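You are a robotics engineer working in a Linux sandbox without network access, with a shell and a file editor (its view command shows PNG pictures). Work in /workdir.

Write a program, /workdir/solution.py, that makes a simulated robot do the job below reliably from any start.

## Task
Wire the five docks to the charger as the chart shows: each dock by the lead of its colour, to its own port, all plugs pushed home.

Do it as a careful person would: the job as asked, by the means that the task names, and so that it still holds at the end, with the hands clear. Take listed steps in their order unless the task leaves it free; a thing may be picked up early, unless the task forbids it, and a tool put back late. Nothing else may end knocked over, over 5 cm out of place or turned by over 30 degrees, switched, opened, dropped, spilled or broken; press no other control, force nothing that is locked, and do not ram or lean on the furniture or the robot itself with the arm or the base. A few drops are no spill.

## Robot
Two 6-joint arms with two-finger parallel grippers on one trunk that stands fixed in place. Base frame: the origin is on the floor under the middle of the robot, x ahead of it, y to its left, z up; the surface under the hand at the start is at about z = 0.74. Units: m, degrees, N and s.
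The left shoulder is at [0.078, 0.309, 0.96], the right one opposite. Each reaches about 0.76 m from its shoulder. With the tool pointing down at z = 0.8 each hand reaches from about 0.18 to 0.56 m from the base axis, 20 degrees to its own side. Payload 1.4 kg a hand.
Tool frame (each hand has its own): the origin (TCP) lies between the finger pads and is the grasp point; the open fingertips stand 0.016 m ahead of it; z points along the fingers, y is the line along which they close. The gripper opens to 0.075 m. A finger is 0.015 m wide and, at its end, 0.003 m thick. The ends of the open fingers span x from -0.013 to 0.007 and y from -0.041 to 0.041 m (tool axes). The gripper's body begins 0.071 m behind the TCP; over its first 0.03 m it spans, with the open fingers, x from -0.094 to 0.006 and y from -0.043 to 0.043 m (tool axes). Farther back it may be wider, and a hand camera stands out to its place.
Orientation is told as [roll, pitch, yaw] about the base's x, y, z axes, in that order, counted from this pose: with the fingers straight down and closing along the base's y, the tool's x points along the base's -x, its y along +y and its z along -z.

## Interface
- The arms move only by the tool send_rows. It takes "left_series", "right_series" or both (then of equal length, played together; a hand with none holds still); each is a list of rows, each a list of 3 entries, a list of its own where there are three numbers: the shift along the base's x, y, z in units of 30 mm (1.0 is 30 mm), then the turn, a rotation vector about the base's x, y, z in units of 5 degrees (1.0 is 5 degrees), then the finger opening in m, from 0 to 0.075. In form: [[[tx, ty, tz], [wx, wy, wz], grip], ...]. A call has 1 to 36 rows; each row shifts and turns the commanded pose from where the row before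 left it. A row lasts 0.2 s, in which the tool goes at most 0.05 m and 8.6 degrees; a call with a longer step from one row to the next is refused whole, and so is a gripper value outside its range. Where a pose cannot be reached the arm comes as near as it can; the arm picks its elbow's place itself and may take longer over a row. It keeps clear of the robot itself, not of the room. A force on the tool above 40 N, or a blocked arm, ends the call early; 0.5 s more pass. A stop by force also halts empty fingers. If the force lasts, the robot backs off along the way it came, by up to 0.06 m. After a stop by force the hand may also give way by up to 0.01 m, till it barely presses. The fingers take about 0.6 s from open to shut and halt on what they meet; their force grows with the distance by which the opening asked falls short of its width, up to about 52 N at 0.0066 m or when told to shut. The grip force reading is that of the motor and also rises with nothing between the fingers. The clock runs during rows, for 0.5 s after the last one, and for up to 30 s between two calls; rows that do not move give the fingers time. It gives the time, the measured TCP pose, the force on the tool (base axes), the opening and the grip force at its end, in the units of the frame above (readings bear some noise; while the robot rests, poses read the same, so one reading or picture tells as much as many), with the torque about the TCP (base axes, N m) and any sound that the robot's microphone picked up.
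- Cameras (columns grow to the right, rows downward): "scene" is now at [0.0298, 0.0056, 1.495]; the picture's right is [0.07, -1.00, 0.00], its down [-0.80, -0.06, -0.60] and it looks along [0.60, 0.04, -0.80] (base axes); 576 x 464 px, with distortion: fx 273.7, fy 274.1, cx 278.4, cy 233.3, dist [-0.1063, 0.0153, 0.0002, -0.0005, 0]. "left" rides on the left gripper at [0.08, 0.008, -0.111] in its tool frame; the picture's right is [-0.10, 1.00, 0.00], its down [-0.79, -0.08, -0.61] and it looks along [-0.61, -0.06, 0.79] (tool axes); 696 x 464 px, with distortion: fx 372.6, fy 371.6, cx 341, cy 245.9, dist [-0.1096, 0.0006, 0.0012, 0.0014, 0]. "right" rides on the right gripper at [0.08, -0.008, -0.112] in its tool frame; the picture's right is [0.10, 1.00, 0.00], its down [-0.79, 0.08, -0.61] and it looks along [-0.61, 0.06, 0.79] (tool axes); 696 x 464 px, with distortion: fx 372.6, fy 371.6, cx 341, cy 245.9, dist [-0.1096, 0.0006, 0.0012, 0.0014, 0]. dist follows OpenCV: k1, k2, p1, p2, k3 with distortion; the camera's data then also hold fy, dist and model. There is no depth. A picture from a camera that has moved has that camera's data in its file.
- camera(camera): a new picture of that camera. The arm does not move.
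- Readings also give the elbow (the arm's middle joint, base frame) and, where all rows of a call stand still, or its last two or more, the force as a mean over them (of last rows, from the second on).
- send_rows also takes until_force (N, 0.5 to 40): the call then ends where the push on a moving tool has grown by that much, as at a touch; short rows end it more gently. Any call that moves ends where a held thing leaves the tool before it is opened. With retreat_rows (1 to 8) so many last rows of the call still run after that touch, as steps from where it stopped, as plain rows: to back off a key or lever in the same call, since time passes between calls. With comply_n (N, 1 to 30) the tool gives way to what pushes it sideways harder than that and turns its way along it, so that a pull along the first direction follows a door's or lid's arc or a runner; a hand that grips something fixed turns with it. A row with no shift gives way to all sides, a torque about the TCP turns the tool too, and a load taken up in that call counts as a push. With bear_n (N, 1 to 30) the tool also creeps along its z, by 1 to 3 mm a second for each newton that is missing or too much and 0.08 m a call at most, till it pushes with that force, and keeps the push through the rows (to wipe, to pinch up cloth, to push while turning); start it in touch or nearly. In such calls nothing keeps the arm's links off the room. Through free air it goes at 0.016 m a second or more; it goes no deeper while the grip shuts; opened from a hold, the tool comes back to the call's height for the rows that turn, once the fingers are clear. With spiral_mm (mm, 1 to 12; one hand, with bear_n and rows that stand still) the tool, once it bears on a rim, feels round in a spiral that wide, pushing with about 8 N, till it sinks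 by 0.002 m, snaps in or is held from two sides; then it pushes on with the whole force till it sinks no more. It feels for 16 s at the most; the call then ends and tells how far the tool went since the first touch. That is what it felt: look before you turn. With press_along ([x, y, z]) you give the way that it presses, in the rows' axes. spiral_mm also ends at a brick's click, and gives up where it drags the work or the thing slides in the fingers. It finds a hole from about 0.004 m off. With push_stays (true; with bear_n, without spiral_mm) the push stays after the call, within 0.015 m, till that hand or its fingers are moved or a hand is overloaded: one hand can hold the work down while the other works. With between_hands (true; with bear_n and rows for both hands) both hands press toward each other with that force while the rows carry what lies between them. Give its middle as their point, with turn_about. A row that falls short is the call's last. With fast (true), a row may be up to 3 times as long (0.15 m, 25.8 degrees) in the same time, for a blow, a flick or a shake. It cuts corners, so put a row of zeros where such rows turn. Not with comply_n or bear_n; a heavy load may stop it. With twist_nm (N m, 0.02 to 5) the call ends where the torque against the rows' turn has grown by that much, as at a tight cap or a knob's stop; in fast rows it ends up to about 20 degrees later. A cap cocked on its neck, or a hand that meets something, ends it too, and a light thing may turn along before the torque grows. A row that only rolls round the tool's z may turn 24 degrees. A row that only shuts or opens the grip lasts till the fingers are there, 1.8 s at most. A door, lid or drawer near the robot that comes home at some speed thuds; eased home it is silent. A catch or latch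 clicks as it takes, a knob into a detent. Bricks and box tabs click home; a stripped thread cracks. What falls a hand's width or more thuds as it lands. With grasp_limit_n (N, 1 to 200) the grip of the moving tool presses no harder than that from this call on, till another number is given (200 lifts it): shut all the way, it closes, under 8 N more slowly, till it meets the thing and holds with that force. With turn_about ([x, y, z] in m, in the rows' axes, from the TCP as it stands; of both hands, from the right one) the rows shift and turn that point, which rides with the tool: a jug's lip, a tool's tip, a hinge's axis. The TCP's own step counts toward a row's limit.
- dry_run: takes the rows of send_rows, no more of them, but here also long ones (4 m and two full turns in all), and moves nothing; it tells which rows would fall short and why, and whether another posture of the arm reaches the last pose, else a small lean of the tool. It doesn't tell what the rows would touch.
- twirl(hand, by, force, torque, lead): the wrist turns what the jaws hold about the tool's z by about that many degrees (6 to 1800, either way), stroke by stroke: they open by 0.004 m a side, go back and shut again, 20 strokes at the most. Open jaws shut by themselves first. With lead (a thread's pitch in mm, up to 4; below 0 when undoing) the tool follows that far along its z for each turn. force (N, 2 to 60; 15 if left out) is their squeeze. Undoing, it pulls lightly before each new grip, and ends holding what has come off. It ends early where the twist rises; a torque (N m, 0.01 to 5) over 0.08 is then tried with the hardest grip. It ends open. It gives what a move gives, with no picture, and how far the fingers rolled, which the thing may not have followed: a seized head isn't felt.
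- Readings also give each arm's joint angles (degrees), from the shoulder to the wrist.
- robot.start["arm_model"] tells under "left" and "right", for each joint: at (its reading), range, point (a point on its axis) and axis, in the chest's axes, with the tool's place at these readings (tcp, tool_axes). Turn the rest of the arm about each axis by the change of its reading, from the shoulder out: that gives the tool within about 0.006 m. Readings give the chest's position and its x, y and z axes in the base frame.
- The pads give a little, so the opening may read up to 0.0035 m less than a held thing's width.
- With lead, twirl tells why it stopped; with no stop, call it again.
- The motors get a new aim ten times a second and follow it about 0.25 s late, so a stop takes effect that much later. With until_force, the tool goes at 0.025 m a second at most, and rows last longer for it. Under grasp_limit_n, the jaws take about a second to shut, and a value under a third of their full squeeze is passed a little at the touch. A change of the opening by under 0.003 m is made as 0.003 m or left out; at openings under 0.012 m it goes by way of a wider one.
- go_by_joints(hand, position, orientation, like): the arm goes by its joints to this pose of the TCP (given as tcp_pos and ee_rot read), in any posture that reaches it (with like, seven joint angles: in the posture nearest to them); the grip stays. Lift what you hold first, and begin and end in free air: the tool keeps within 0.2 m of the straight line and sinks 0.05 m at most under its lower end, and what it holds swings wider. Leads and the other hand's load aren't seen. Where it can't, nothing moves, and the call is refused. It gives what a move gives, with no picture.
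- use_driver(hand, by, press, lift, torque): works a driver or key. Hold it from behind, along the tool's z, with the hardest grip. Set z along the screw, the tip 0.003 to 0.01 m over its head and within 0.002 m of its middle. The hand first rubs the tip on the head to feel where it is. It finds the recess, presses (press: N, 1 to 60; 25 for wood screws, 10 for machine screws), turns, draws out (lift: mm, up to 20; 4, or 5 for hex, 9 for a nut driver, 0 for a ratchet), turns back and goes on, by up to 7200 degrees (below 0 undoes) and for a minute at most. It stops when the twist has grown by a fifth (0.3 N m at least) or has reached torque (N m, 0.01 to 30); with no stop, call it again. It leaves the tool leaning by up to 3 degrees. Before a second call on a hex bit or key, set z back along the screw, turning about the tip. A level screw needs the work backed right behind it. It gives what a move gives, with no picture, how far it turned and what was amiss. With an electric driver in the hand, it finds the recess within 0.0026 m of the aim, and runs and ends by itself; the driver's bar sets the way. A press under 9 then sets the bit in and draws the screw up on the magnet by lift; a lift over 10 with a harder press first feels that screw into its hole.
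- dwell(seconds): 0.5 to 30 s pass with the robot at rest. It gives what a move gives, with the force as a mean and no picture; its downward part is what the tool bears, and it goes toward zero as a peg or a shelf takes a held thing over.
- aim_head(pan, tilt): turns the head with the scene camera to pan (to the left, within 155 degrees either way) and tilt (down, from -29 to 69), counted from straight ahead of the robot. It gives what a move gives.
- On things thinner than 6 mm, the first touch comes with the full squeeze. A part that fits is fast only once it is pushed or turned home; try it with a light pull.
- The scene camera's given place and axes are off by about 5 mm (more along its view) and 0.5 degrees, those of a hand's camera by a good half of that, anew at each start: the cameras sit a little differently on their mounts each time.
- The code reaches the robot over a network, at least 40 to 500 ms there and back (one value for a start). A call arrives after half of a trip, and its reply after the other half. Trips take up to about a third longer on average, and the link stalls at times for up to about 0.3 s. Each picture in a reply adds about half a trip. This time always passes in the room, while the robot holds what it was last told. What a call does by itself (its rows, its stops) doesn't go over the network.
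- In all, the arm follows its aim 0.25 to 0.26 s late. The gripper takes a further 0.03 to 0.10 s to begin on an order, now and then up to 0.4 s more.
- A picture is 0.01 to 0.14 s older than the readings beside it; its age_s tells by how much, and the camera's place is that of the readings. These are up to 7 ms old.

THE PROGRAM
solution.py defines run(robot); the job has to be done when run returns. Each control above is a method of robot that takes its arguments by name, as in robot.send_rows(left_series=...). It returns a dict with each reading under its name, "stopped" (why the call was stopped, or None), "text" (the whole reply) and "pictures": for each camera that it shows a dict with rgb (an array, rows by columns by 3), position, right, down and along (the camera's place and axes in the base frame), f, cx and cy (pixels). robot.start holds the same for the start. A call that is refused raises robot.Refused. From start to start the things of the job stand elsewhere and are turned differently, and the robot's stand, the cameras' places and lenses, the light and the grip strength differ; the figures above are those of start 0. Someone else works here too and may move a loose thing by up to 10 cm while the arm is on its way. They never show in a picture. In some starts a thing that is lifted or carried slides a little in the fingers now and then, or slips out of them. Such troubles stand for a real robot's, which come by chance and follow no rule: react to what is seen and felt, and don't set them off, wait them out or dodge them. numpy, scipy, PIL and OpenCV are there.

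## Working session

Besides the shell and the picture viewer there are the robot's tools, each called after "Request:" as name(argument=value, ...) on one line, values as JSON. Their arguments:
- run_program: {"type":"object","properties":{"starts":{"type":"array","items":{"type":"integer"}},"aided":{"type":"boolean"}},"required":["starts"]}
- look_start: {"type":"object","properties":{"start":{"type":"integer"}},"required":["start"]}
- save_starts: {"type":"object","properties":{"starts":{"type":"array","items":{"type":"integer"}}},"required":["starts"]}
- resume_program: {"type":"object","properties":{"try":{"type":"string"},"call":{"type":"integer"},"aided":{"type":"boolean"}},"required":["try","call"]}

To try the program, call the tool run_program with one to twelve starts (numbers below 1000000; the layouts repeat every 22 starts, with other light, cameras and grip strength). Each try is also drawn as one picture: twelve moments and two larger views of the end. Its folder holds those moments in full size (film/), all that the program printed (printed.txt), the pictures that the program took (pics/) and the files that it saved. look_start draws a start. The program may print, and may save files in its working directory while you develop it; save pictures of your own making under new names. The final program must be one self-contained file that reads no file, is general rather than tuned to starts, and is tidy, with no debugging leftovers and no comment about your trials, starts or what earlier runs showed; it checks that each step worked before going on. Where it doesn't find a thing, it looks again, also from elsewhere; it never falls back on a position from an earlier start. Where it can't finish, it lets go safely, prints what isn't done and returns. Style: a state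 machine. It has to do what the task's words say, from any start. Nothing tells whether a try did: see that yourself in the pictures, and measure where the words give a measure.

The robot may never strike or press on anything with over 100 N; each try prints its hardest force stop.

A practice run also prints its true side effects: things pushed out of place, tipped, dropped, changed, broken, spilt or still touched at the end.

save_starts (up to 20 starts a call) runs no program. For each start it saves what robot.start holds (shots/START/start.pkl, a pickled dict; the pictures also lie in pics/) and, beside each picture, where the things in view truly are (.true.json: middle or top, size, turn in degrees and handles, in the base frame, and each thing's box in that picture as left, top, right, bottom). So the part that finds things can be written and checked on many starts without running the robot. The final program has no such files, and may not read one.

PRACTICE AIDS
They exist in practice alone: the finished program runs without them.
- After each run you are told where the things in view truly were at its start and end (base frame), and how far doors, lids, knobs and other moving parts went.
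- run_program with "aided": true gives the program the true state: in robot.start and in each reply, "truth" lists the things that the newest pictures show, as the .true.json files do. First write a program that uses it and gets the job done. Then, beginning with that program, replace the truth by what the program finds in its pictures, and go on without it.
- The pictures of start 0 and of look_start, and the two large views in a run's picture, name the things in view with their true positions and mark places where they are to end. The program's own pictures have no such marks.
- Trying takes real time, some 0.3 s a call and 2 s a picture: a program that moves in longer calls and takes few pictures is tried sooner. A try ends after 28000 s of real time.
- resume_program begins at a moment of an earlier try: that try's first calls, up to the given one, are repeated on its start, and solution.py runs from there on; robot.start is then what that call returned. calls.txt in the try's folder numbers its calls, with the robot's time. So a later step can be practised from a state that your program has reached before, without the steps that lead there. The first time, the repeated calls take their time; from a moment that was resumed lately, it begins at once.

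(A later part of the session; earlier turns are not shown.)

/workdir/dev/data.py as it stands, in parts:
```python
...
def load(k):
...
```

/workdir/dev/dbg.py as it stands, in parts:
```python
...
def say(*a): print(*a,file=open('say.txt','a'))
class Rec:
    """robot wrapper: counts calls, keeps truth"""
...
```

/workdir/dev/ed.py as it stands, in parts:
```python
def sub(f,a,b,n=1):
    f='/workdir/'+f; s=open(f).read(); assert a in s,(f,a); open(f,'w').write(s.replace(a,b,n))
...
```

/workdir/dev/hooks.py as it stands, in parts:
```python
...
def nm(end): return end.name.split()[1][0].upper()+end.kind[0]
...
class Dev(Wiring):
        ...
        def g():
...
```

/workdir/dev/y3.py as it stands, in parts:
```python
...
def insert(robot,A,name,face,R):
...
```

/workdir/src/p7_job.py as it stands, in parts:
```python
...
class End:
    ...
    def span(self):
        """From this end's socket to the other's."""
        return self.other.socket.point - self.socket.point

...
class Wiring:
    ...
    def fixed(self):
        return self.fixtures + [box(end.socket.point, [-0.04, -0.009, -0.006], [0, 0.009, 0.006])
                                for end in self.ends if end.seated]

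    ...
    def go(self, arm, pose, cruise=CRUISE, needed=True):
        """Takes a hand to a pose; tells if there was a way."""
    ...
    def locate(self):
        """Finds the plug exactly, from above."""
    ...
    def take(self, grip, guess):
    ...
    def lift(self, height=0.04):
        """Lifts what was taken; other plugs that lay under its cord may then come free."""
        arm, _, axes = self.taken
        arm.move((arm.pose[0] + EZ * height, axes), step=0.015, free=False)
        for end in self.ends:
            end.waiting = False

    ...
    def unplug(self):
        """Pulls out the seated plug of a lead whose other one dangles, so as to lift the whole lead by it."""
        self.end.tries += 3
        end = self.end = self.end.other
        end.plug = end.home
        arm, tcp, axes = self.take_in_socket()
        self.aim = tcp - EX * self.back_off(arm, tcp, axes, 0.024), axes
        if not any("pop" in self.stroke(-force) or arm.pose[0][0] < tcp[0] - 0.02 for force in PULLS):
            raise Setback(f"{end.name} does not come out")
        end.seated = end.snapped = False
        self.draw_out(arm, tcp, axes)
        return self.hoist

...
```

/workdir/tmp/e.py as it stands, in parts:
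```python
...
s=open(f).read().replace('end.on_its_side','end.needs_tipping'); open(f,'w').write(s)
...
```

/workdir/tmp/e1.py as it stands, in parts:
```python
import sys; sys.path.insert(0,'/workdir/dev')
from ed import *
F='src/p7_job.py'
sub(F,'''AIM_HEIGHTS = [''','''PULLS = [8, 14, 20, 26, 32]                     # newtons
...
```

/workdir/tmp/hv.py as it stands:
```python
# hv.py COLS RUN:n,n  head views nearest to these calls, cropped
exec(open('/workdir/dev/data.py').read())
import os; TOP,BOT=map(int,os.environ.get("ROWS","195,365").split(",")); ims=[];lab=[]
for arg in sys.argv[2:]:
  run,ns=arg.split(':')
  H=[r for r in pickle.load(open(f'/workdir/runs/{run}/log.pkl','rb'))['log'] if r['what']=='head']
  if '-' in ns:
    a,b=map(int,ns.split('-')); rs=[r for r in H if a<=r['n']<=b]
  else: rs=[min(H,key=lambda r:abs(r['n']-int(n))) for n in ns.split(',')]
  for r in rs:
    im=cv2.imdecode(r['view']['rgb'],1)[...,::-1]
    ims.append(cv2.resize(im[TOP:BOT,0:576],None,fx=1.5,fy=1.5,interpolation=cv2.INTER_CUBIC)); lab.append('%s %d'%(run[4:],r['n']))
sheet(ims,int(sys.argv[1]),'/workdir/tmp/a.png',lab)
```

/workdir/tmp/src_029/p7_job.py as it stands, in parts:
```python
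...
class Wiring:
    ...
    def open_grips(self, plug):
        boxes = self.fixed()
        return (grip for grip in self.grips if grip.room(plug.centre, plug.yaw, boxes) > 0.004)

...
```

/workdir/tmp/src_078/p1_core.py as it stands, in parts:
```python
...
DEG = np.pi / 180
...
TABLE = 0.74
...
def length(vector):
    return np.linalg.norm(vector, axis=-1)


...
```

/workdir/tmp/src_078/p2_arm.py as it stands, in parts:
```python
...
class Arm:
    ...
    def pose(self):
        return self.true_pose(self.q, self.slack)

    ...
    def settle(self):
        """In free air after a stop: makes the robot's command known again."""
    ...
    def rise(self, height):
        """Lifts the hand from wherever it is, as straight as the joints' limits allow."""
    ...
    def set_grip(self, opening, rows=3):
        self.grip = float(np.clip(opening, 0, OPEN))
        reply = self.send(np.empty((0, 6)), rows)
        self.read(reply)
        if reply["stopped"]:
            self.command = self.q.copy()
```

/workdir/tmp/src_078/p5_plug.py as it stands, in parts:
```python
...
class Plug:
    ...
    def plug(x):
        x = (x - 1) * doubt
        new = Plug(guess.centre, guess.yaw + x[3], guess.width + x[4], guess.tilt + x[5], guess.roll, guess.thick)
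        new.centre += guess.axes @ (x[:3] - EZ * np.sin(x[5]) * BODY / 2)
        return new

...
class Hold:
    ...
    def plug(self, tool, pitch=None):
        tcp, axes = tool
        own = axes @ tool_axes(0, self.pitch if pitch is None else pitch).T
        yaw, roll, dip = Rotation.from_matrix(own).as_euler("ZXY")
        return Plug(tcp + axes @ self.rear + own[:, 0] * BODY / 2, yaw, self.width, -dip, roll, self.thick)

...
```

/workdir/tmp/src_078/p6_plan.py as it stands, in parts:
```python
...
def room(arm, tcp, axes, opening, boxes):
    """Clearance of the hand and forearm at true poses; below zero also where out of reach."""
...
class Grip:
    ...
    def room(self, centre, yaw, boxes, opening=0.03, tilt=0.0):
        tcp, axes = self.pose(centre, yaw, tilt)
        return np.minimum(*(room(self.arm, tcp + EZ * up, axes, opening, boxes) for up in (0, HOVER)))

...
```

```bash
cd /workdir && python3 - <<'EOF'
import sys; sys.path.insert(0,'/workdir/dev')
from ed import *
sub('src/p7_job.py','arm.pose[0][0] < tcp[0] - 0.02 for force','arm.pose[0][0] < tcp[0] - 0.008 for force')
EOF
cat > dev/x13.py <<'EOF'

class Throw(Dev):
    """drops a charger plug over the front edge once its dock end is seated"""
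    thrown=False
    def take_next(self):
        seed=int(abs(self.robot.start['left_tcp_pos'][1])*1e4)%7
        name=['Rf','Yf','Pf','Rf','Yf','Bf','Gf'][seed]
        v=next(e for e in self.ends if nm(e)==name)
        if self.thrown and v.seated: say('RESCUED',name); return None
        if not self.thrown and v.other.seated and not v.seated:
            self.thrown=True; self.end=v; self.towing=False; say('THROW',name)
            if self.locate().__name__!='plan': say('NOTHROW'); return None
            edge=0.283+self.S[0,0]-0.485
            for grip in [g for g in self.planner.open_grips(v.plug,self.fixed()) if g.steep]:
                spots=[(np.array([edge-out,v.other.socket.point[1]+dy*np.sign(v.other.span[1]),TABLE+0.03]),yaw)
                       for out in (0.04,0.025,0.01) for dy in (0.15,0.22,0.08,0.3) for yaw in v.plug.yaw+np.array([0,30,-30,60,-60])*DEG]
                spots=[s for s in spots if length(s[0]-v.other.place)<0.42 and grip.room(*s,self.fixed())>0.004]
                if spots: break
            else: say('NOTHROW'); return None
            self.stage=True; self.take(grip,v.plug); self.lift()
            self.go(grip.arm,grip.pose(*spots[0])); self.taken=None
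            grip.arm.set_grip(0.04); grip.arm.rise(0.05); grip.arm.settle(); say('THROWN',spots[0])
            v.fumbles=0
            return self.choose
        return Dev.take_next(self)
def run(robot):
    Throw(Rec(robot)).run()
EOF
./build.sh dev/x13.py; cat dev/brief.py; python3 - <<'EOF'
import pickle,glob
for f in sorted(glob.glob('/workdir/shots/*/start.pkl'),key=lambda f:int(f.split('/')[-2])):
    n=int(f.split('/')[-2]); s=pickle.load(open(f,'rb'))
    print(f"{n}({n%22}):{['Rf','Yf','Pf','Rf','Yf','Bf','Gf'][int(abs(s['left_tcp_pos'][1])*1e4)%7]}",end=' ')
EOF
```

```text
import sys,re
# brief.py run [from_call] [to_call] [-v]
V='-v' in sys.argv; A=[a for a in sys.argv if a!='-v']
L=open(f'/workdir/runs/{A[1]}/say.txt').read().split('\n')
lo=int(A[2]) if len(A)>2 else 0; hi=int(A[3]) if len(A)>3 else 1e9
n=0; out=''
for l in L:
    m=re.match(r'-- (\w+) #(\d+) t=\d+ ?(\w*)',l)
    if m: n=int(m[2])
    if not lo<=n<=hi: continue
    l=re.sub(r"the (\w+) lead's (\w)\w+ plug",lambda m:m[1][0].upper()+{'d':'s','c':'f'}[m[2]],l)
    l=re.sub(r' +',' ',l).replace('[ ','[').replace(' ]',']').replace('. ',' ').replace('.]',']')
    l=re.sub(r'stopped in row (\d+) \((\w)\w+ hand\): ',r'r\1 \2 ',l); l=re.sub(r' \(the readings.*|; the commanded.*','',l).replace('HEARD ','*').replace('the force on the tool passed its limit at ','')
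    if m:
        if m[1]=='locate': out+=f'\n{m[3]} #{n}'
        elif V or m[1] in('search','tell_apart','tug','inspect','finish','recover','align','reseat'): out+=f' {m[1]}#{n}'
        elif m[1]=='push': out+=' push'
    elif V: out+=' '+l
    elif l.startswith(' hold #'): pass
    elif l.startswith(' land') and 'fixed' not in l: pass
    elif l.startswith(' miss'): out+=' '+re.search(r'miss (\[.*?\])',l)[1]
    elif l.startswith(' low'): out+=' '+re.sub(r' at .*width','',l)
    else: out+=' '+re.sub(r' \|err.*ttilt 0| \|err.*(?= ttilt)','',l)
out=re.sub(' +',' ',out)
out=re.sub(r'(?: notseen near \[[^]]*\] true (\[[^]]*\]|None))+',lambda m:' notseen x%d true %s'%(m[0].count('notseen'),m[1]),out)
L=out.split('\n')
print('\n'.join(L[:60]+(['... %d more'%(len(L)-61),L[-1]] if len(L)>61 else L[60:])))
0(0):Yf 1(1):Rf 2(2):Bf 3(3):Bf 4(4):Gf 5(5):Rf 6(6):Yf 7(7):Gf 8(8):Bf 9(9):Yf 10(10):Rf 11(11):Pf 12(12):Pf 13(13):Yf 14(14):Rf 15(15):Rf 16(16):Pf 17(17):Rf 18(18):Pf 19(19):Rf 20(20):Bf 21(21):Rf 100(12):Yf 101(13):Yf 102(14):Bf 103(15):Gf 104(16):Bf 105(17):Yf 106(18):Gf 107(19):Rf 108(20):Rf 109(21):Yf 110(0):Rf 111(1):Bf 112(2):Yf 113(3):Rf 114(4):Bf 115(5):Gf 116(6):Rf 117(7):Rf 118(8):Gf 119(9):Rf 120(10):Yf 121(11):Pf 122(12):Rf 123(13):Yf 124(14):Bf 125(15):Gf 126(16):Bf 127(17):Yf 128(18):Bf 129(19):Rf 130(20):Yf 131(21):Yf 132(0):Rf 133(1):Yf 134(2):Yf 135(3):Rf 136(4):Gf 137(5):Gf 138(6):Yf 139(7):Rf 400(4):Gf 401(5):Rf 402(6):Pf 403(7):Bf 404(8):Gf 405(9):Gf 406(10):Rf 407(11):Rf 408(12):Pf 409(13):Yf 410(14):Rf 411(15):Bf 412(16):Bf 413(17):Pf 414(18):Yf 415(19):Rf 416(20):Yf 417(21):Rf 418(0):Rf 419(1):Bf 420(2):Pf 421(3):Yf 422(4):Gf 423(5):Yf 424(6):Yf 425(7):Rf 426(8):Rf 427(9):Pf 428(10):Pf 429(11):Rf 430(12):Rf 431(13):Rf 432(14):Pf 433(15):Pf 434(16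):Bf 435(17):Pf 436(18):Rf 437(19):Gf 438(20):Rf 439(21):Yf 440(0):Pf 441(1):Rf 442(2):Gf 443(3):Pf 444(4):Bf 445(5):Gf 446(6):Gf 447(7):Rf 448(8):Bf 449(9):Pf 450(10):Rf 451(11):Pf 452(12):Rf 453(13):Rf 454(14):Bf 455(15):Pf 456(16):Rf 457(17):Gf 458(18):Rf 459(19):Rf 460(20):Rf 461(21):Rf 462(0):Yf 463(1):Rf 464(2):Rf 465(3):Yf 466(4):Yf 467(5):Pf 468(6):Rf 469(7):Pf 470(8):Rf 471(9):Yf 472(10):Rf 473(11):Gf 474(12):Gf 475(13):Bf 476(14):Gf 477(15):Yf 478(16):Gf 479(17):Rf 480(18):Yf 481(19):Pf 482(20):Bf 483(21):Rf 484(0):Gf 485(1):Rf 486(2):Pf 487(3):Yf 488(4):Rf 489(5):Yf 490(6):Rf 491(7):Pf 492(8):Gf 493(9):Gf 494(10):Gf 495(11):Rf 496(12):Rf 497(13):Rf 498(14):Pf 499(15):Yf 
```

Request:
run_program(starts=[414,415,407,417,402,413,409,403], aided=true)

```text
start 414: the program ran to its end; ended at 602 s after 273 calls; force stops 0; side effects: none; picture: runs/080_start414/film.png
truly, at the start (base frame, m): blue lead middle [0.429, 0.109, 0.742]; blue flat plug middle [0.426, 0.355, 0.745], turned 1.0 degrees; blue small plug middle [0.431, -0.138, 0.745], turned -179.0 degrees; green lead middle [0.395, -0.074, 0.746]; green flat plug middle [0.332, 0.157, 0.745], turned 13.0 degrees; green small plug middle [0.433, -0.307, 0.745], turned 176.0 degrees; pink lead middle [0.523, 0.04, 0.742]; pink flat plug middle [0.506, 0.285, 0.745], turned 4.0 degrees; pink small plug middle [0.541, -0.206, 0.745], turned -171.0 degrees; yellow lead middle [0.374, 0.125, 0.744]; yellow flat plug middle [0.368, 0.371, 0.745], turned -1.0 degrees; yellow small plug middle [0.375, -0.121, 0.75], turned -180.0 degrees; red lead middle [0.379, 0.021, 0.743]; red flat plug middle [0.413, 0.257, 0.745], turned -16.0 degrees; red small plug middle [0.362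, -0.218, 0.745], turned 173.0 degrees; cordless nail buffer middle [0.533, -0.38, 0.861], turned -90.0 degrees
truly, at the end (base frame, m): blue lead middle [0.379, 0.382, 0.744]; blue flat plug middle [0.422, 0.603, 0.746], turned -45.0 degrees; blue small plug middle [0.404, 0.141, 0.745], turned -175.0 degrees; green lead middle [0.385, 0.389, 0.743]; green flat plug middle [0.359, 0.633, 0.745], turned 11.0 degrees; green small plug middle [0.419, 0.147, 0.746], turned -162.0 degrees; pink lead middle [0.468, 0.033, 0.748]; pink flat plug middle [0.503, 0.27, 0.745], turned -12.0 degrees; pink small plug middle [0.551, -0.15, 0.774], turned -90.0 degrees; yellow lead middle [0.442, -0.091, 0.755]; yellow flat plug middle [0.551, 0.095, 0.774], turned -90.0 degrees; yellow small plug middle [0.471, -0.29, 0.774], turned -91.0 degrees; red lead middle [0.372, -0.199, 0.747]; red flat plug middle [0.372, 0.041, 0.745], turned 5.0 degrees; red small plug middle [0.47, -0.38, 0.774], turned -90.0 degrees; cordless toothbrush middle [0.533, 0.48, 0.883], turned -90.0 degrees
chart: the blue lead joins dock 1 and port 2, from the left
chart: the green lead joins dock 2 and port 1, from the left
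chart: the pink lead joins dock 3 and port 4, from the left
chart: the red lead joins dock 5 and port 5, from the left
chart: the yellow lead joins dock 4 and port 3, from the left
the red lead's dock plug is home
the yellow lead's dock plug is home
the pink lead's dock plug is home
the yellow lead's dock plug is in, to be looked at
the yellow lead's charger plug is home

start 415: the program ran to its end; ended at 2095 s after 823 calls; force stops 1, the hardest at 40 N; side effects: charge blue lead b on the floor; picture: runs/080_start415/film.png
truly, at the start (base frame, m): blue lead middle [0.427, 0.0, 0.744]; blue flat plug middle [0.435, 0.243, 0.745], turned -10.0 degrees; blue small plug middle [0.445, -0.245, 0.745], turned -175.0 degrees; green lead middle [0.335, -0.087, 0.742]; green flat plug middle [0.335, 0.159, 0.745], turned 0.0 degrees; green small plug middle [0.335, -0.331, 0.745], turned -180.0 degrees; pink lead middle [0.53, -0.045, 0.742]; pink flat plug middle [0.54, 0.2, 0.745], turned -2.0 degrees; pink small plug middle [0.519, -0.291, 0.745], turned 178.0 degrees; yellow lead middle [0.404, 0.081, 0.742]; yellow flat plug middle [0.416, 0.326, 0.745], turned -3.0 degrees; yellow small plug middle [0.393, -0.165, 0.745], turned 177.0 degrees; red lead middle [0.447, -0.068, 0.745]; red flat plug middle [0.415, 0.174, 0.748], turned 5.0 degrees; red small plug middle [0.467, -0.307, 0.745], turned 175.0 degrees; cordless flosser middle [0.533, 0.29, 0.881], turned -90.0 degrees
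truly, at the end (base frame, m): blue lead middle [0.33, 0.285, 0.012]; blue small plug middle [0.436, 0.504, 0.005], turned -18.0 degrees; green lead middle [0.396, 0.159, 0.757]; green flat plug middle [0.551, 0.067, 0.773], turned -90.0 degrees; green small plug middle [0.469, 0.29, 0.773], turned -90.0 degrees; pink lead middle [0.43, -0.137, 0.752]; pink flat plug middle [0.551, -0.041, 0.773], turned -90.0 degrees; pink small plug middle [0.551, -0.25, 0.774], turned -90.0 degrees; yellow lead middle [0.449, -0.189, 0.757]; yellow flat plug middle [0.551, -0.005, 0.774], turned -90.0 degrees; yellow small plug middle [0.471, -0.39, 0.774], turned -91.0 degrees; red lead middle [0.451, -0.271, 0.761]; red flat plug middle [0.551, -0.077, 0.775], turned -90.0 degrees; red small plug middle [0.47, -0.479, 0.774], turned -92.0 degrees; cordless nail buffer middle [0.533, -0.48, 0.861], turned -90.0 degrees; cordless foot file middle [0.533, -0.39, 0.86], turned -90.0 degrees
chart: the blue lead joins dock 1 and port 2, from the left
chart: the green lead joins dock 2 and port 1, from the left
chart: the pink lead joins dock 3 and port 4, from the left
chart: the red lead joins dock 5 and port 5, from the left
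chart: the yellow lead joins dock 4 and port 3, from the left
the red lead's dock plug is home
the yellow lead's dock plug is home
the pink lead's dock plug is home
tug: no piece of the cord of the blue lead's charger plug can be taken
tug: no piece of the cord of the blue lead's charger plug can be taken
tug: no piece of the cord of the blue lead's charger plug can be taken
tug: no piece of the cord of the blue lead's charger plug can be taken
the red lead's dock plug is in, to be looked at
grasp: the red lead's charger plug does not lie where it was seen
grasp: the red lead's charger plug does not lie where it was seen
the yellow lead's charger plug is home
the pink lead's charger plug is home
grasp: the red lead's charger plug does not lie where it was seen
grasp: the red lead's charger plug does not lie where it was seen
tug: the fingers closed to 0.0 m on the cord of the red lead's charger plug
tug: no piece of the cord of the blue lead's dock plug can be taken
tug: no piece of the cord of the blue lead's dock plug can be taken
tug: no piece of the cord of the blue lead's dock plug can be taken
tug: no piece of the cord of the blue lead's dock plug can be taken
the green lead's dock plug is home
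the green lead's charger plug is home
tug: no piece of the cord of the blue lead's charger plug can be taken
tug: no piece of the cord of the blue lead's charger plug can be taken
tug: no piece of the cord of the blue lead's charger plug can be taken
tug: no piece of the cord of the blue lead's charger plug can be taken
the red lead's charger plug is in, to be looked at
the red lead's charger plug is not home
grasp: the red lead's charger plug does not lie where it was seen
the red lead's charger plug is not home
tug: the fingers closed to 0.0 m on the cord of the red lead's charger plug
tug: the fingers closed to 0.0 m on the cord of the red lead's charger plug
the red lead's charger plug is home

start 407: the program ran to its end; ended at 2862 s after 1354 calls; force stops 0; side effects: charge pink lead a on the floor; charge pink lead b on the floor; picture: runs/080_start407/film.png
truly, at the start (base frame, m): blue lead middle [0.428, 0.074, 0.742]; blue flat plug middle [0.415, 0.32, 0.745], turned 3.0 degrees; blue small plug middle [0.441, -0.172, 0.745], turned -177.0 degrees; green lead middle [0.346, -0.101, 0.742]; green flat plug middle [0.347, 0.145, 0.745], turned -1.0 degrees; green small plug middle [0.345, -0.345, 0.745], turned 180.0 degrees; pink lead middle [0.477, -0.041, 0.744]; pink flat plug middle [0.505, 0.199, 0.745], turned -7.0 degrees; pink small plug middle [0.471, -0.285, 0.746], turned 180.0 degrees; yellow lead middle [0.368, 0.008, 0.742]; yellow flat plug middle [0.355, 0.254, 0.745], turned 3.0 degrees; yellow small plug middle [0.381, -0.238, 0.745], turned -177.0 degrees; red lead middle [0.467, -0.172, 0.742]; red flat plug middle [0.525, 0.064, 0.745], turned -10.0 degrees; red small plug middle [0.407, -0.407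, 0.745], turned 165.0 degrees; cordless flosser middle [0.533, 0.29, 0.881], turned -90.0 degrees
truly, at the end (base frame, m): blue lead middle [0.428, 0.201, 0.755]; blue flat plug middle [0.551, 0.031, 0.774], turned 90.0 degrees; blue small plug middle [0.471, 0.38, 0.774], turned -89.0 degrees; green lead middle [0.396, 0.159, 0.757]; green flat plug middle [0.551, 0.067, 0.773], turned -90.0 degrees; green small plug middle [0.47, 0.29, 0.774], turned -90.0 degrees; pink lead middle [0.205, -0.108, 0.036]; pink flat plug middle [0.202, -0.344, 0.005], turned -158.0 degrees; yellow lead middle [0.453, -0.192, 0.755]; yellow flat plug middle [0.551, -0.005, 0.774], turned -89.0 degrees; yellow small plug middle [0.471, -0.39, 0.774], turned -91.0 degrees; red lead middle [0.453, -0.273, 0.757]; red flat plug middle [0.551, -0.077, 0.774], turned -90.0 degrees; red small plug middle [0.47, -0.479, 0.774], turned -91.0 degrees; cordless nail buffer middle [0.533, -0.479, 0.861], turned -90.0 degrees; cordless foot file middle [0.533, -0.39, 0.86], turned -90.0 degrees
 taken
grasp: the fingers closed to 0.01 m on the red lead's charger plug
grasp: the red lead's charger plug does not lie where it was seen
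the red lead's dock plug is in, to be looked at
the yellow lead's charger plug is home
the blue lead's dock plug is home
the blue lead's charger plug is home
the green lead's dock plug is home
the green lead's charger plug is home
tug: no piece of the cord of the pink lead's charger plug can be taken
tug: no piece of the cord of the pink lead's charger plug can be taken
tug: no piece of the cord of the pink lead's charger plug can be taken
tug: no piece of the cord of the pink lead's charger plug can be taken
tug: no piece of the cord of the pink lead's charger plug can be taken
tug: no piece of the cord of the pink lead's charger plug can be taken
tug: no piece of the cord of the pink lead's charger plug can be taken
tug: no piece of the cord of the pink lead's charger plug can be taken
tug: no piece of the cord of the pink lead's charger plug can be taken
tug: no piece of the cord of the pink lead's charger plug can be taken
tug: no piece of the cord of the pink lead's charger plug can be taken
tug: no piece of the cord of the pink lead's charger plug can be taken
tug: no piece of the cord of the pink lead's charger plug can be taken
tug: no piece of the cord of the pink lead's charger plug can be taken
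tug: no piece of the cord of the pink lead's charger plug can be taken
tug: no piece of the cord of the pink lead's dock plug can be taken
tug: no piece of the cord of the pink lead's dock plug can be taken
tug: no piece of the cord of the pink lead's dock plug can be taken
tug: no piece of the cord of the pink lead's dock plug can be taken
tug: no piece of the cord of the pink lead's dock plug can be taken
tug: no piece of the cord of the pink lead's dock plug can be taken
tug: no piece of the cord of the pink lead's dock plug can be taken
tug: no piece of the cord of the pink lead's dock plug can be taken
tug: no piece of the cord of the pink lead's dock plug can be taken
tug: no piece of the cord of the pink lead's dock plug can be taken
tug: no piece of the cord of the pink lead's dock plug can be taken
tug: no piece of the cord of the pink lead's dock plug can be taken
tug: no piece of the cord of the pink lead's dock plug can be taken
tug: no piece of the cord of the pink lead's dock plug can be taken
tug: the fingers closed to 0.0 m on the cord of the red lead's charger plug
the red lead's charger plug is home

start 417: the program ran to its end; ended at 212 s after 89 calls; force stops 0; side effects: none; picture: runs/080_start417/film.png
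truly, at the start (base frame, m): blue lead middle [0.322, 0.057, 0.742]; blue flat plug middle [0.286, 0.299, 0.745], turned 7.0 degrees; blue small plug middle [0.353, -0.186, 0.745], turned -176.0 degrees; green lead middle [0.229, -0.109, 0.742]; green flat plug middle [0.224, 0.137, 0.745], turned 1.0 degrees; green small plug middle [0.234, -0.354, 0.745], turned -179.0 degrees; pink lead middle [0.367, -0.062, 0.742]; pink flat plug middle [0.381, 0.183, 0.745], turned -3.0 degrees; pink small plug middle [0.355, -0.308, 0.745], turned 176.0 degrees; yellow lead middle [0.307, 0.012, 0.743]; yellow flat plug middle [0.333, 0.255, 0.745], turned -5.0 degrees; yellow small plug middle [0.279, -0.229, 0.745], turned 174.0 degrees; red lead middle [0.3, -0.09, 0.744]; red flat plug middle [0.302, 0.149, 0.748], turned -6.0 degrees; red small plug middle [0.293, -0.329, 0.745], turned 174.0 degrees; cordless face brush middle [0.513, -0.25, 0.865], turned -90.0 degrees
truly, at the end (base frame, m): blue lead middle [0.322, 0.057, 0.742]; blue flat plug middle [0.286, 0.299, 0.745], turned 7.0 degrees; blue small plug middle [0.353, -0.186, 0.745], turned -176.0 degrees; green lead middle [0.229, -0.109, 0.742]; green flat plug middle [0.224, 0.137, 0.745], turned 1.0 degrees; green small plug middle [0.234, -0.354, 0.745], turned -179.0 degrees; pink lead middle [0.367, -0.062, 0.742]; pink flat plug middle [0.381, 0.183, 0.745], turned -3.0 degrees; pink small plug middle [0.355, -0.308, 0.745], turned 176.0 degrees; yellow lead middle [0.312, 0.011, 0.743]; yellow flat plug middle [0.333, 0.255, 0.745], turned -4.0 degrees; yellow small plug middle [0.278, -0.231, 0.745], turned 173.0 degrees; red lead middle [0.254, -0.322, 0.749]; red flat plug middle [0.276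, -0.092, 0.745], turned -5.0 degrees; cordless face brush middle [0.513, -0.25, 0.865], turned -90.0 degrees; cordless toothbrush middle [0.433, 0.38, 0.883], turned -90.0 degrees
chart: the blue lead joins dock 1 and port 2, from the left
chart: the green lead joins dock 2 and port 1, from the left
chart: the pink lead joins dock 3 and port 4, from the left
chart: the red lead joins dock 5 and port 5, from the left
chart: the yellow lead joins dock 4 and port 3, from the left
the red lead's dock plug is home

start 402: the program ran to its end; ended at 2444 s after 1044 calls; force stops 0; side effects: none; picture: runs/080_start402/film.png
truly, at the start (base frame, m): blue lead middle [0.431, -0.095, 0.742]; blue flat plug middle [0.485, 0.142, 0.745], turned -10.0 degrees; blue small plug middle [0.38, -0.334, 0.745], turned 168.0 degrees; green lead middle [0.273, 0.021, 0.742]; green flat plug middle [0.276, 0.266, 0.745], turned -1.0 degrees; green small plug middle [0.27, -0.224, 0.745], turned 179.0 degrees; pink lead middle [0.503, 0.057, 0.742]; pink flat plug middle [0.559, 0.295, 0.745], turned -15.0 degrees; pink small plug middle [0.472, -0.187, 0.745], turned 176.0 degrees; yellow lead middle [0.317, 0.089, 0.742]; yellow flat plug middle [0.295, 0.334, 0.745], turned 5.0 degrees; yellow small plug middle [0.339, -0.157, 0.745], turned -175.0 degrees; red lead middle [0.433, -0.002, 0.744]; red flat plug middle [0.474, 0.234, 0.745], turned -11.0 degrees; red small plug middle [0.415, -0.243, 0.747], turned 173.0 degrees; cordless face brush middle [0.563, -0.2, 0.865], turned -90.0 degrees
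truly, at the end (base frame, m): blue lead middle [0.374, 0.243, 0.754]; blue flat plug middle [0.501, 0.081, 0.774], turned -90.0 degrees; blue small plug middle [0.421, 0.43, 0.774], turned -88.0 degrees; green lead middle [0.347, 0.205, 0.759]; green flat plug middle [0.501, 0.117, 0.774], turned -90.0 degrees; green small plug middle [0.42, 0.34, 0.774], turned -90.0 degrees; pink lead middle [0.414, -0.081, 0.759]; pink flat plug middle [0.501, 0.009, 0.774], turned -90.0 degrees; pink small plug middle [0.501, -0.2, 0.774], turned -90.0 degrees; yellow lead middle [0.392, -0.142, 0.755]; yellow flat plug middle [0.501, 0.045, 0.774], turned -89.0 degrees; yellow small plug middle [0.421, -0.34, 0.774], turned -91.0 degrees; red lead middle [0.403, -0.224, 0.76]; red flat plug middle [0.501, -0.027, 0.774], turned -89.0 degrees; red small plug middle [0.42, -0.43, 0.774], turned -92.0 degrees; cordless toothbrush middle [0.483, 0.43, 0.883], turned -90.0 degrees
chart: the blue lead joins dock 1 and port 2, from the left
chart: the green lead joins dock 2 and port 1, from the left
chart: the pink lead joins dock 3 and port 4, from the left
chart: the red lead joins dock 5 and port 5, from the left
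chart: the yellow lead joins dock 4 and port 3, from the left
the red lead's dock plug is home
the pink lead's dock plug is home
the yellow lead's dock plug is home
tug: the fingers closed to 0.0 m on the cord of the pink lead's charger plug
the pink lead's dock plug is in, to be looked at
the red lead's charger plug is home
the yellow lead's charger plug is home
the blue lead's dock plug is home
the blue lead's charger plug is home
align: the green lead's dock plug does not come to its socket
the green lead's dock plug is not home
align: the green lead's dock plug does not come to its socket
the green lead's dock plug is not home
the green lead's dock plug is home
the green lead's charger plug is home
the pink lead's charger plug is home

start 413: the program ran to its end; ended at 1206 s after 467 calls; force stops 0; side effects: charge blue lead a on the floor; charge blue lead b on the floor; picture: runs/080_start413/film.png
truly, at the start (base frame, m): blue lead middle [0.39, -0.038, 0.745]; blue flat plug middle [0.496, 0.161, 0.745], turned -39.0 degrees; blue small plug middle [0.395, -0.272, 0.745], turned -170.0 degrees; green lead middle [0.298, -0.006, 0.742]; green flat plug middle [0.293, 0.24, 0.745], turned 1.0 degrees; green small plug middle [0.303, -0.25, 0.745], turned -179.0 degrees; pink lead middle [0.429, 0.06, 0.742]; pink flat plug middle [0.422, 0.305, 0.745], turned 2.0 degrees; pink small plug middle [0.44, -0.186, 0.745], turned -178.0 degrees; yellow lead middle [0.33, 0.118, 0.742]; yellow flat plug middle [0.327, 0.364, 0.745], turned 1.0 degrees; yellow small plug middle [0.333, -0.128, 0.745], turned -179.0 degrees; red lead middle [0.365, 0.089, 0.742]; red flat plug middle [0.362, 0.335, 0.745], turned 1.0 degrees; red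 small plug middle [0.368, -0.156, 0.745], turned -179.0 degrees; cordless flosser middle [0.483, 0.39, 0.881], turned -90.0 degrees
truly, at the end (base frame, m): blue lead middle [0.182, 0.386, 0.008]; blue small plug middle [0.241, 0.586, 0.008], turned -61.0 degrees; green lead middle [0.282, 0.448, 0.742]; green flat plug middle [0.319, 0.683, 0.745], turned -19.0 degrees; green small plug middle [0.284, 0.206, 0.745], turned 179.0 degrees; pink lead middle [0.385, -0.062, 0.754]; pink flat plug middle [0.501, 0.059, 0.774], turned -90.0 degrees; pink small plug middle [0.501, -0.15, 0.774], turned -90.0 degrees; yellow lead middle [0.391, -0.092, 0.756]; yellow flat plug middle [0.501, 0.095, 0.774], turned -89.0 degrees; yellow small plug middle [0.421, -0.29, 0.774], turned -91.0 degrees; red lead middle [0.396, -0.167, 0.76]; red flat plug middle [0.501, 0.023, 0.774], turned -89.0 degrees; red small plug middle [0.419, -0.377, 0.774], turned -99.0 degrees; cordless toothbrush middle [0.483, 0.48, 0.883], turned -90.0 degrees; cordless flosser middle [0.483, 0.39, 0.881], turned -90.0 degrees
chart: the blue lead joins dock 1 and port 2, from the left
chart: the green lead joins dock 2 and port 1, from the left
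chart: the pink lead joins dock 3 and port 4, from the left
chart: the red lead joins dock 5 and port 5, from the left
chart: the yellow lead joins dock 4 and port 3, from the left
the yellow lead's dock plug is home
the pink lead's dock plug is home
grasp: the fingers closed to 0.0173 m on the blue lead's charger plug
the red lead's dock plug is home
the red lead's charger plug is home
the pink lead's dock plug is in, to be looked at
grasp: the fingers closed to 0.01 m on the pink lead's charger plug
the yellow lead's charger plug is home
the pink lead's charger plug is home

start 409: the program ran to its end; ended at 625 s after 282 calls; force stops 0; side effects: none; picture: runs/080_start409/film.png
truly, at the start (base frame, m): blue lead middle [0.357, 0.033, 0.742]; blue flat plug middle [0.377, 0.277, 0.745], turned -4.0 degrees; blue small plug middle [0.349, -0.212, 0.745], turned 177.0 degrees; green lead middle [0.289, -0.055, 0.742]; green flat plug middle [0.28, 0.19, 0.745], turned 2.0 degrees; green small plug middle [0.298, -0.3, 0.745], turned -178.0 degrees; pink lead middle [0.485, -0.056, 0.742]; pink flat plug middle [0.482, 0.19, 0.745], turned 1.0 degrees; pink small plug middle [0.487, -0.302, 0.745], turned -179.0 degrees; yellow lead middle [0.331, -0.075, 0.743]; yellow flat plug middle [0.332, 0.17, 0.745], turned 0.0 degrees; yellow small plug middle [0.343, -0.319, 0.745], turned -172.0 degrees; red lead middle [0.334, -0.119, 0.744]; red flat plug middle [0.368, 0.123, 0.745], turned -4.0 degrees; red small plug middle [0.306, -0.362, 0.745], turned 176.0 degrees; cordless foot file middle [0.483, -0.39, 0.86], turned -90.0 degrees
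truly, at the end (base frame, m): blue lead middle [0.312, 0.287, 0.742]; blue flat plug middle [0.364, 0.512, 0.745], turned -39.0 degrees; blue small plug middle [0.332, 0.044, 0.745], turned -172.0 degrees; green lead middle [0.288, 0.332, 0.742]; green flat plug middle [0.317, 0.571, 0.745], turned -16.0 degrees; green small plug middle [0.292, 0.089, 0.745], turned -179.0 degrees; pink lead middle [0.419, -0.082, 0.748]; pink flat plug middle [0.478, 0.145, 0.745], turned -14.0 degrees; pink small plug middle [0.501, -0.25, 0.774], turned -90.0 degrees; yellow lead middle [0.392, -0.192, 0.755]; yellow flat plug middle [0.501, -0.005, 0.774], turned -90.0 degrees; yellow small plug middle [0.421, -0.39, 0.774], turned -90.0 degrees; red lead middle [0.401, -0.274, 0.766]; red flat plug middle [0.501, -0.077, 0.774], turned -89.0 degrees; red small plug middle [0.42, -0.48, 0.774], turned -91.0 degrees; cordless nail buffer middle [0.483, -0.48, 0.861], turned -90.0 degrees
chart: the blue lead joins dock 1 and port 2, from the left
chart: the green lead joins dock 2 and port 1, from the left
chart: the pink lead joins dock 3 and port 4, from the left
chart: the red lead joins dock 5 and port 5, from the left
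chart: the yellow lead joins dock 4 and port 3, from the left
the red lead's dock plug is home
the yellow lead's dock plug is home
the pink lead's dock plug is home
the yellow lead's dock plug is in, to be looked at
the red lead's charger plug is home
the yellow lead's charger plug is home

start 403: the program ran to its end; ended at 1142 s after 494 calls; force stops 0; side effects: none; picture: runs/080_start403/film.png
truly, at the start (base frame, m): blue lead middle [0.403, 0.07, 0.742]; blue flat plug middle [0.403, 0.316, 0.745], turned 0.0 degrees; blue small plug middle [0.403, -0.176, 0.745], turned -180.0 degrees; green lead middle [0.309, -0.032, 0.742]; green flat plug middle [0.308, 0.214, 0.745], turned 1.0 degrees; green small plug middle [0.315, -0.277, 0.745], turned -179.0 degrees; pink lead middle [0.467, 0.037, 0.742]; pink flat plug middle [0.446, 0.282, 0.745], turned 5.0 degrees; pink small plug middle [0.487, -0.209, 0.745], turned -175.0 degrees; yellow lead middle [0.38, 0.178, 0.744]; yellow flat plug middle [0.375, 0.422, 0.745], turned 4.0 degrees; yellow small plug middle [0.329, -0.055, 0.745], turned 155.0 degrees; red lead middle [0.332, 0.057, 0.748]; red flat plug middle [0.361, 0.298, 0.748], turned 57.0 degrees; red small plug middle [0.347, -0.186, 0.746], turned -128.0 degrees; cordless flosser middle [0.483, 0.39, 0.881], turned -90.0 degrees
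truly, at the end (base frame, m): blue lead middle [0.373, 0.306, 0.755]; blue flat plug middle [0.501, 0.131, 0.774], turned -90.0 degrees; blue small plug middle [0.42, 0.48, 0.774], turned -89.0 degrees; green lead middle [0.301, 0.457, 0.742]; green flat plug middle [0.326, 0.692, 0.745], turned -18.0 degrees; green small plug middle [0.308, 0.217, 0.745], turned 177.0 degrees; pink lead middle [0.38, -0.036, 0.753]; pink flat plug middle [0.501, 0.059, 0.774], turned -90.0 degrees; pink small plug middle [0.501, -0.15, 0.774], turned -90.0 degrees; yellow lead middle [0.391, -0.092, 0.757]; yellow flat plug middle [0.501, 0.095, 0.774], turned -89.0 degrees; yellow small plug middle [0.421, -0.289, 0.774], turned -91.0 degrees; red lead middle [0.402, -0.176, 0.766]; red flat plug middle [0.501, 0.023, 0.774], turned 91.0 degrees; red small plug middle [0.42, -0.379, 0.774], turned 88.0 degrees; cordless toothbrush middle [0.483, 0.48, 0.883], turned -90.0 degrees
chart: the blue lead joins dock 1 and port 2, from the left
chart: the green lead joins dock 2 and port 1, from the left
chart: the pink lead joins dock 3 and port 4, from the left
chart: the red lead joins dock 5 and port 5, from the left
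chart: the yellow lead joins dock 4 and port 3, from the left
grasp: the fingers closed to 0.01 m on the red lead's dock plug
the red lead's dock plug is home
grasp: something is in the fingers' way at the yellow lead's dock plug
the yellow lead's dock plug is home
the pink lead's dock plug is home
the red lead's charger plug is home
the yellow lead's charger plug is home
the pink lead's charger plug is home
the blue lead's dock plug is home
the blue lead's dock plug is in, to be looked at
the blue lead's charger plug is home
```

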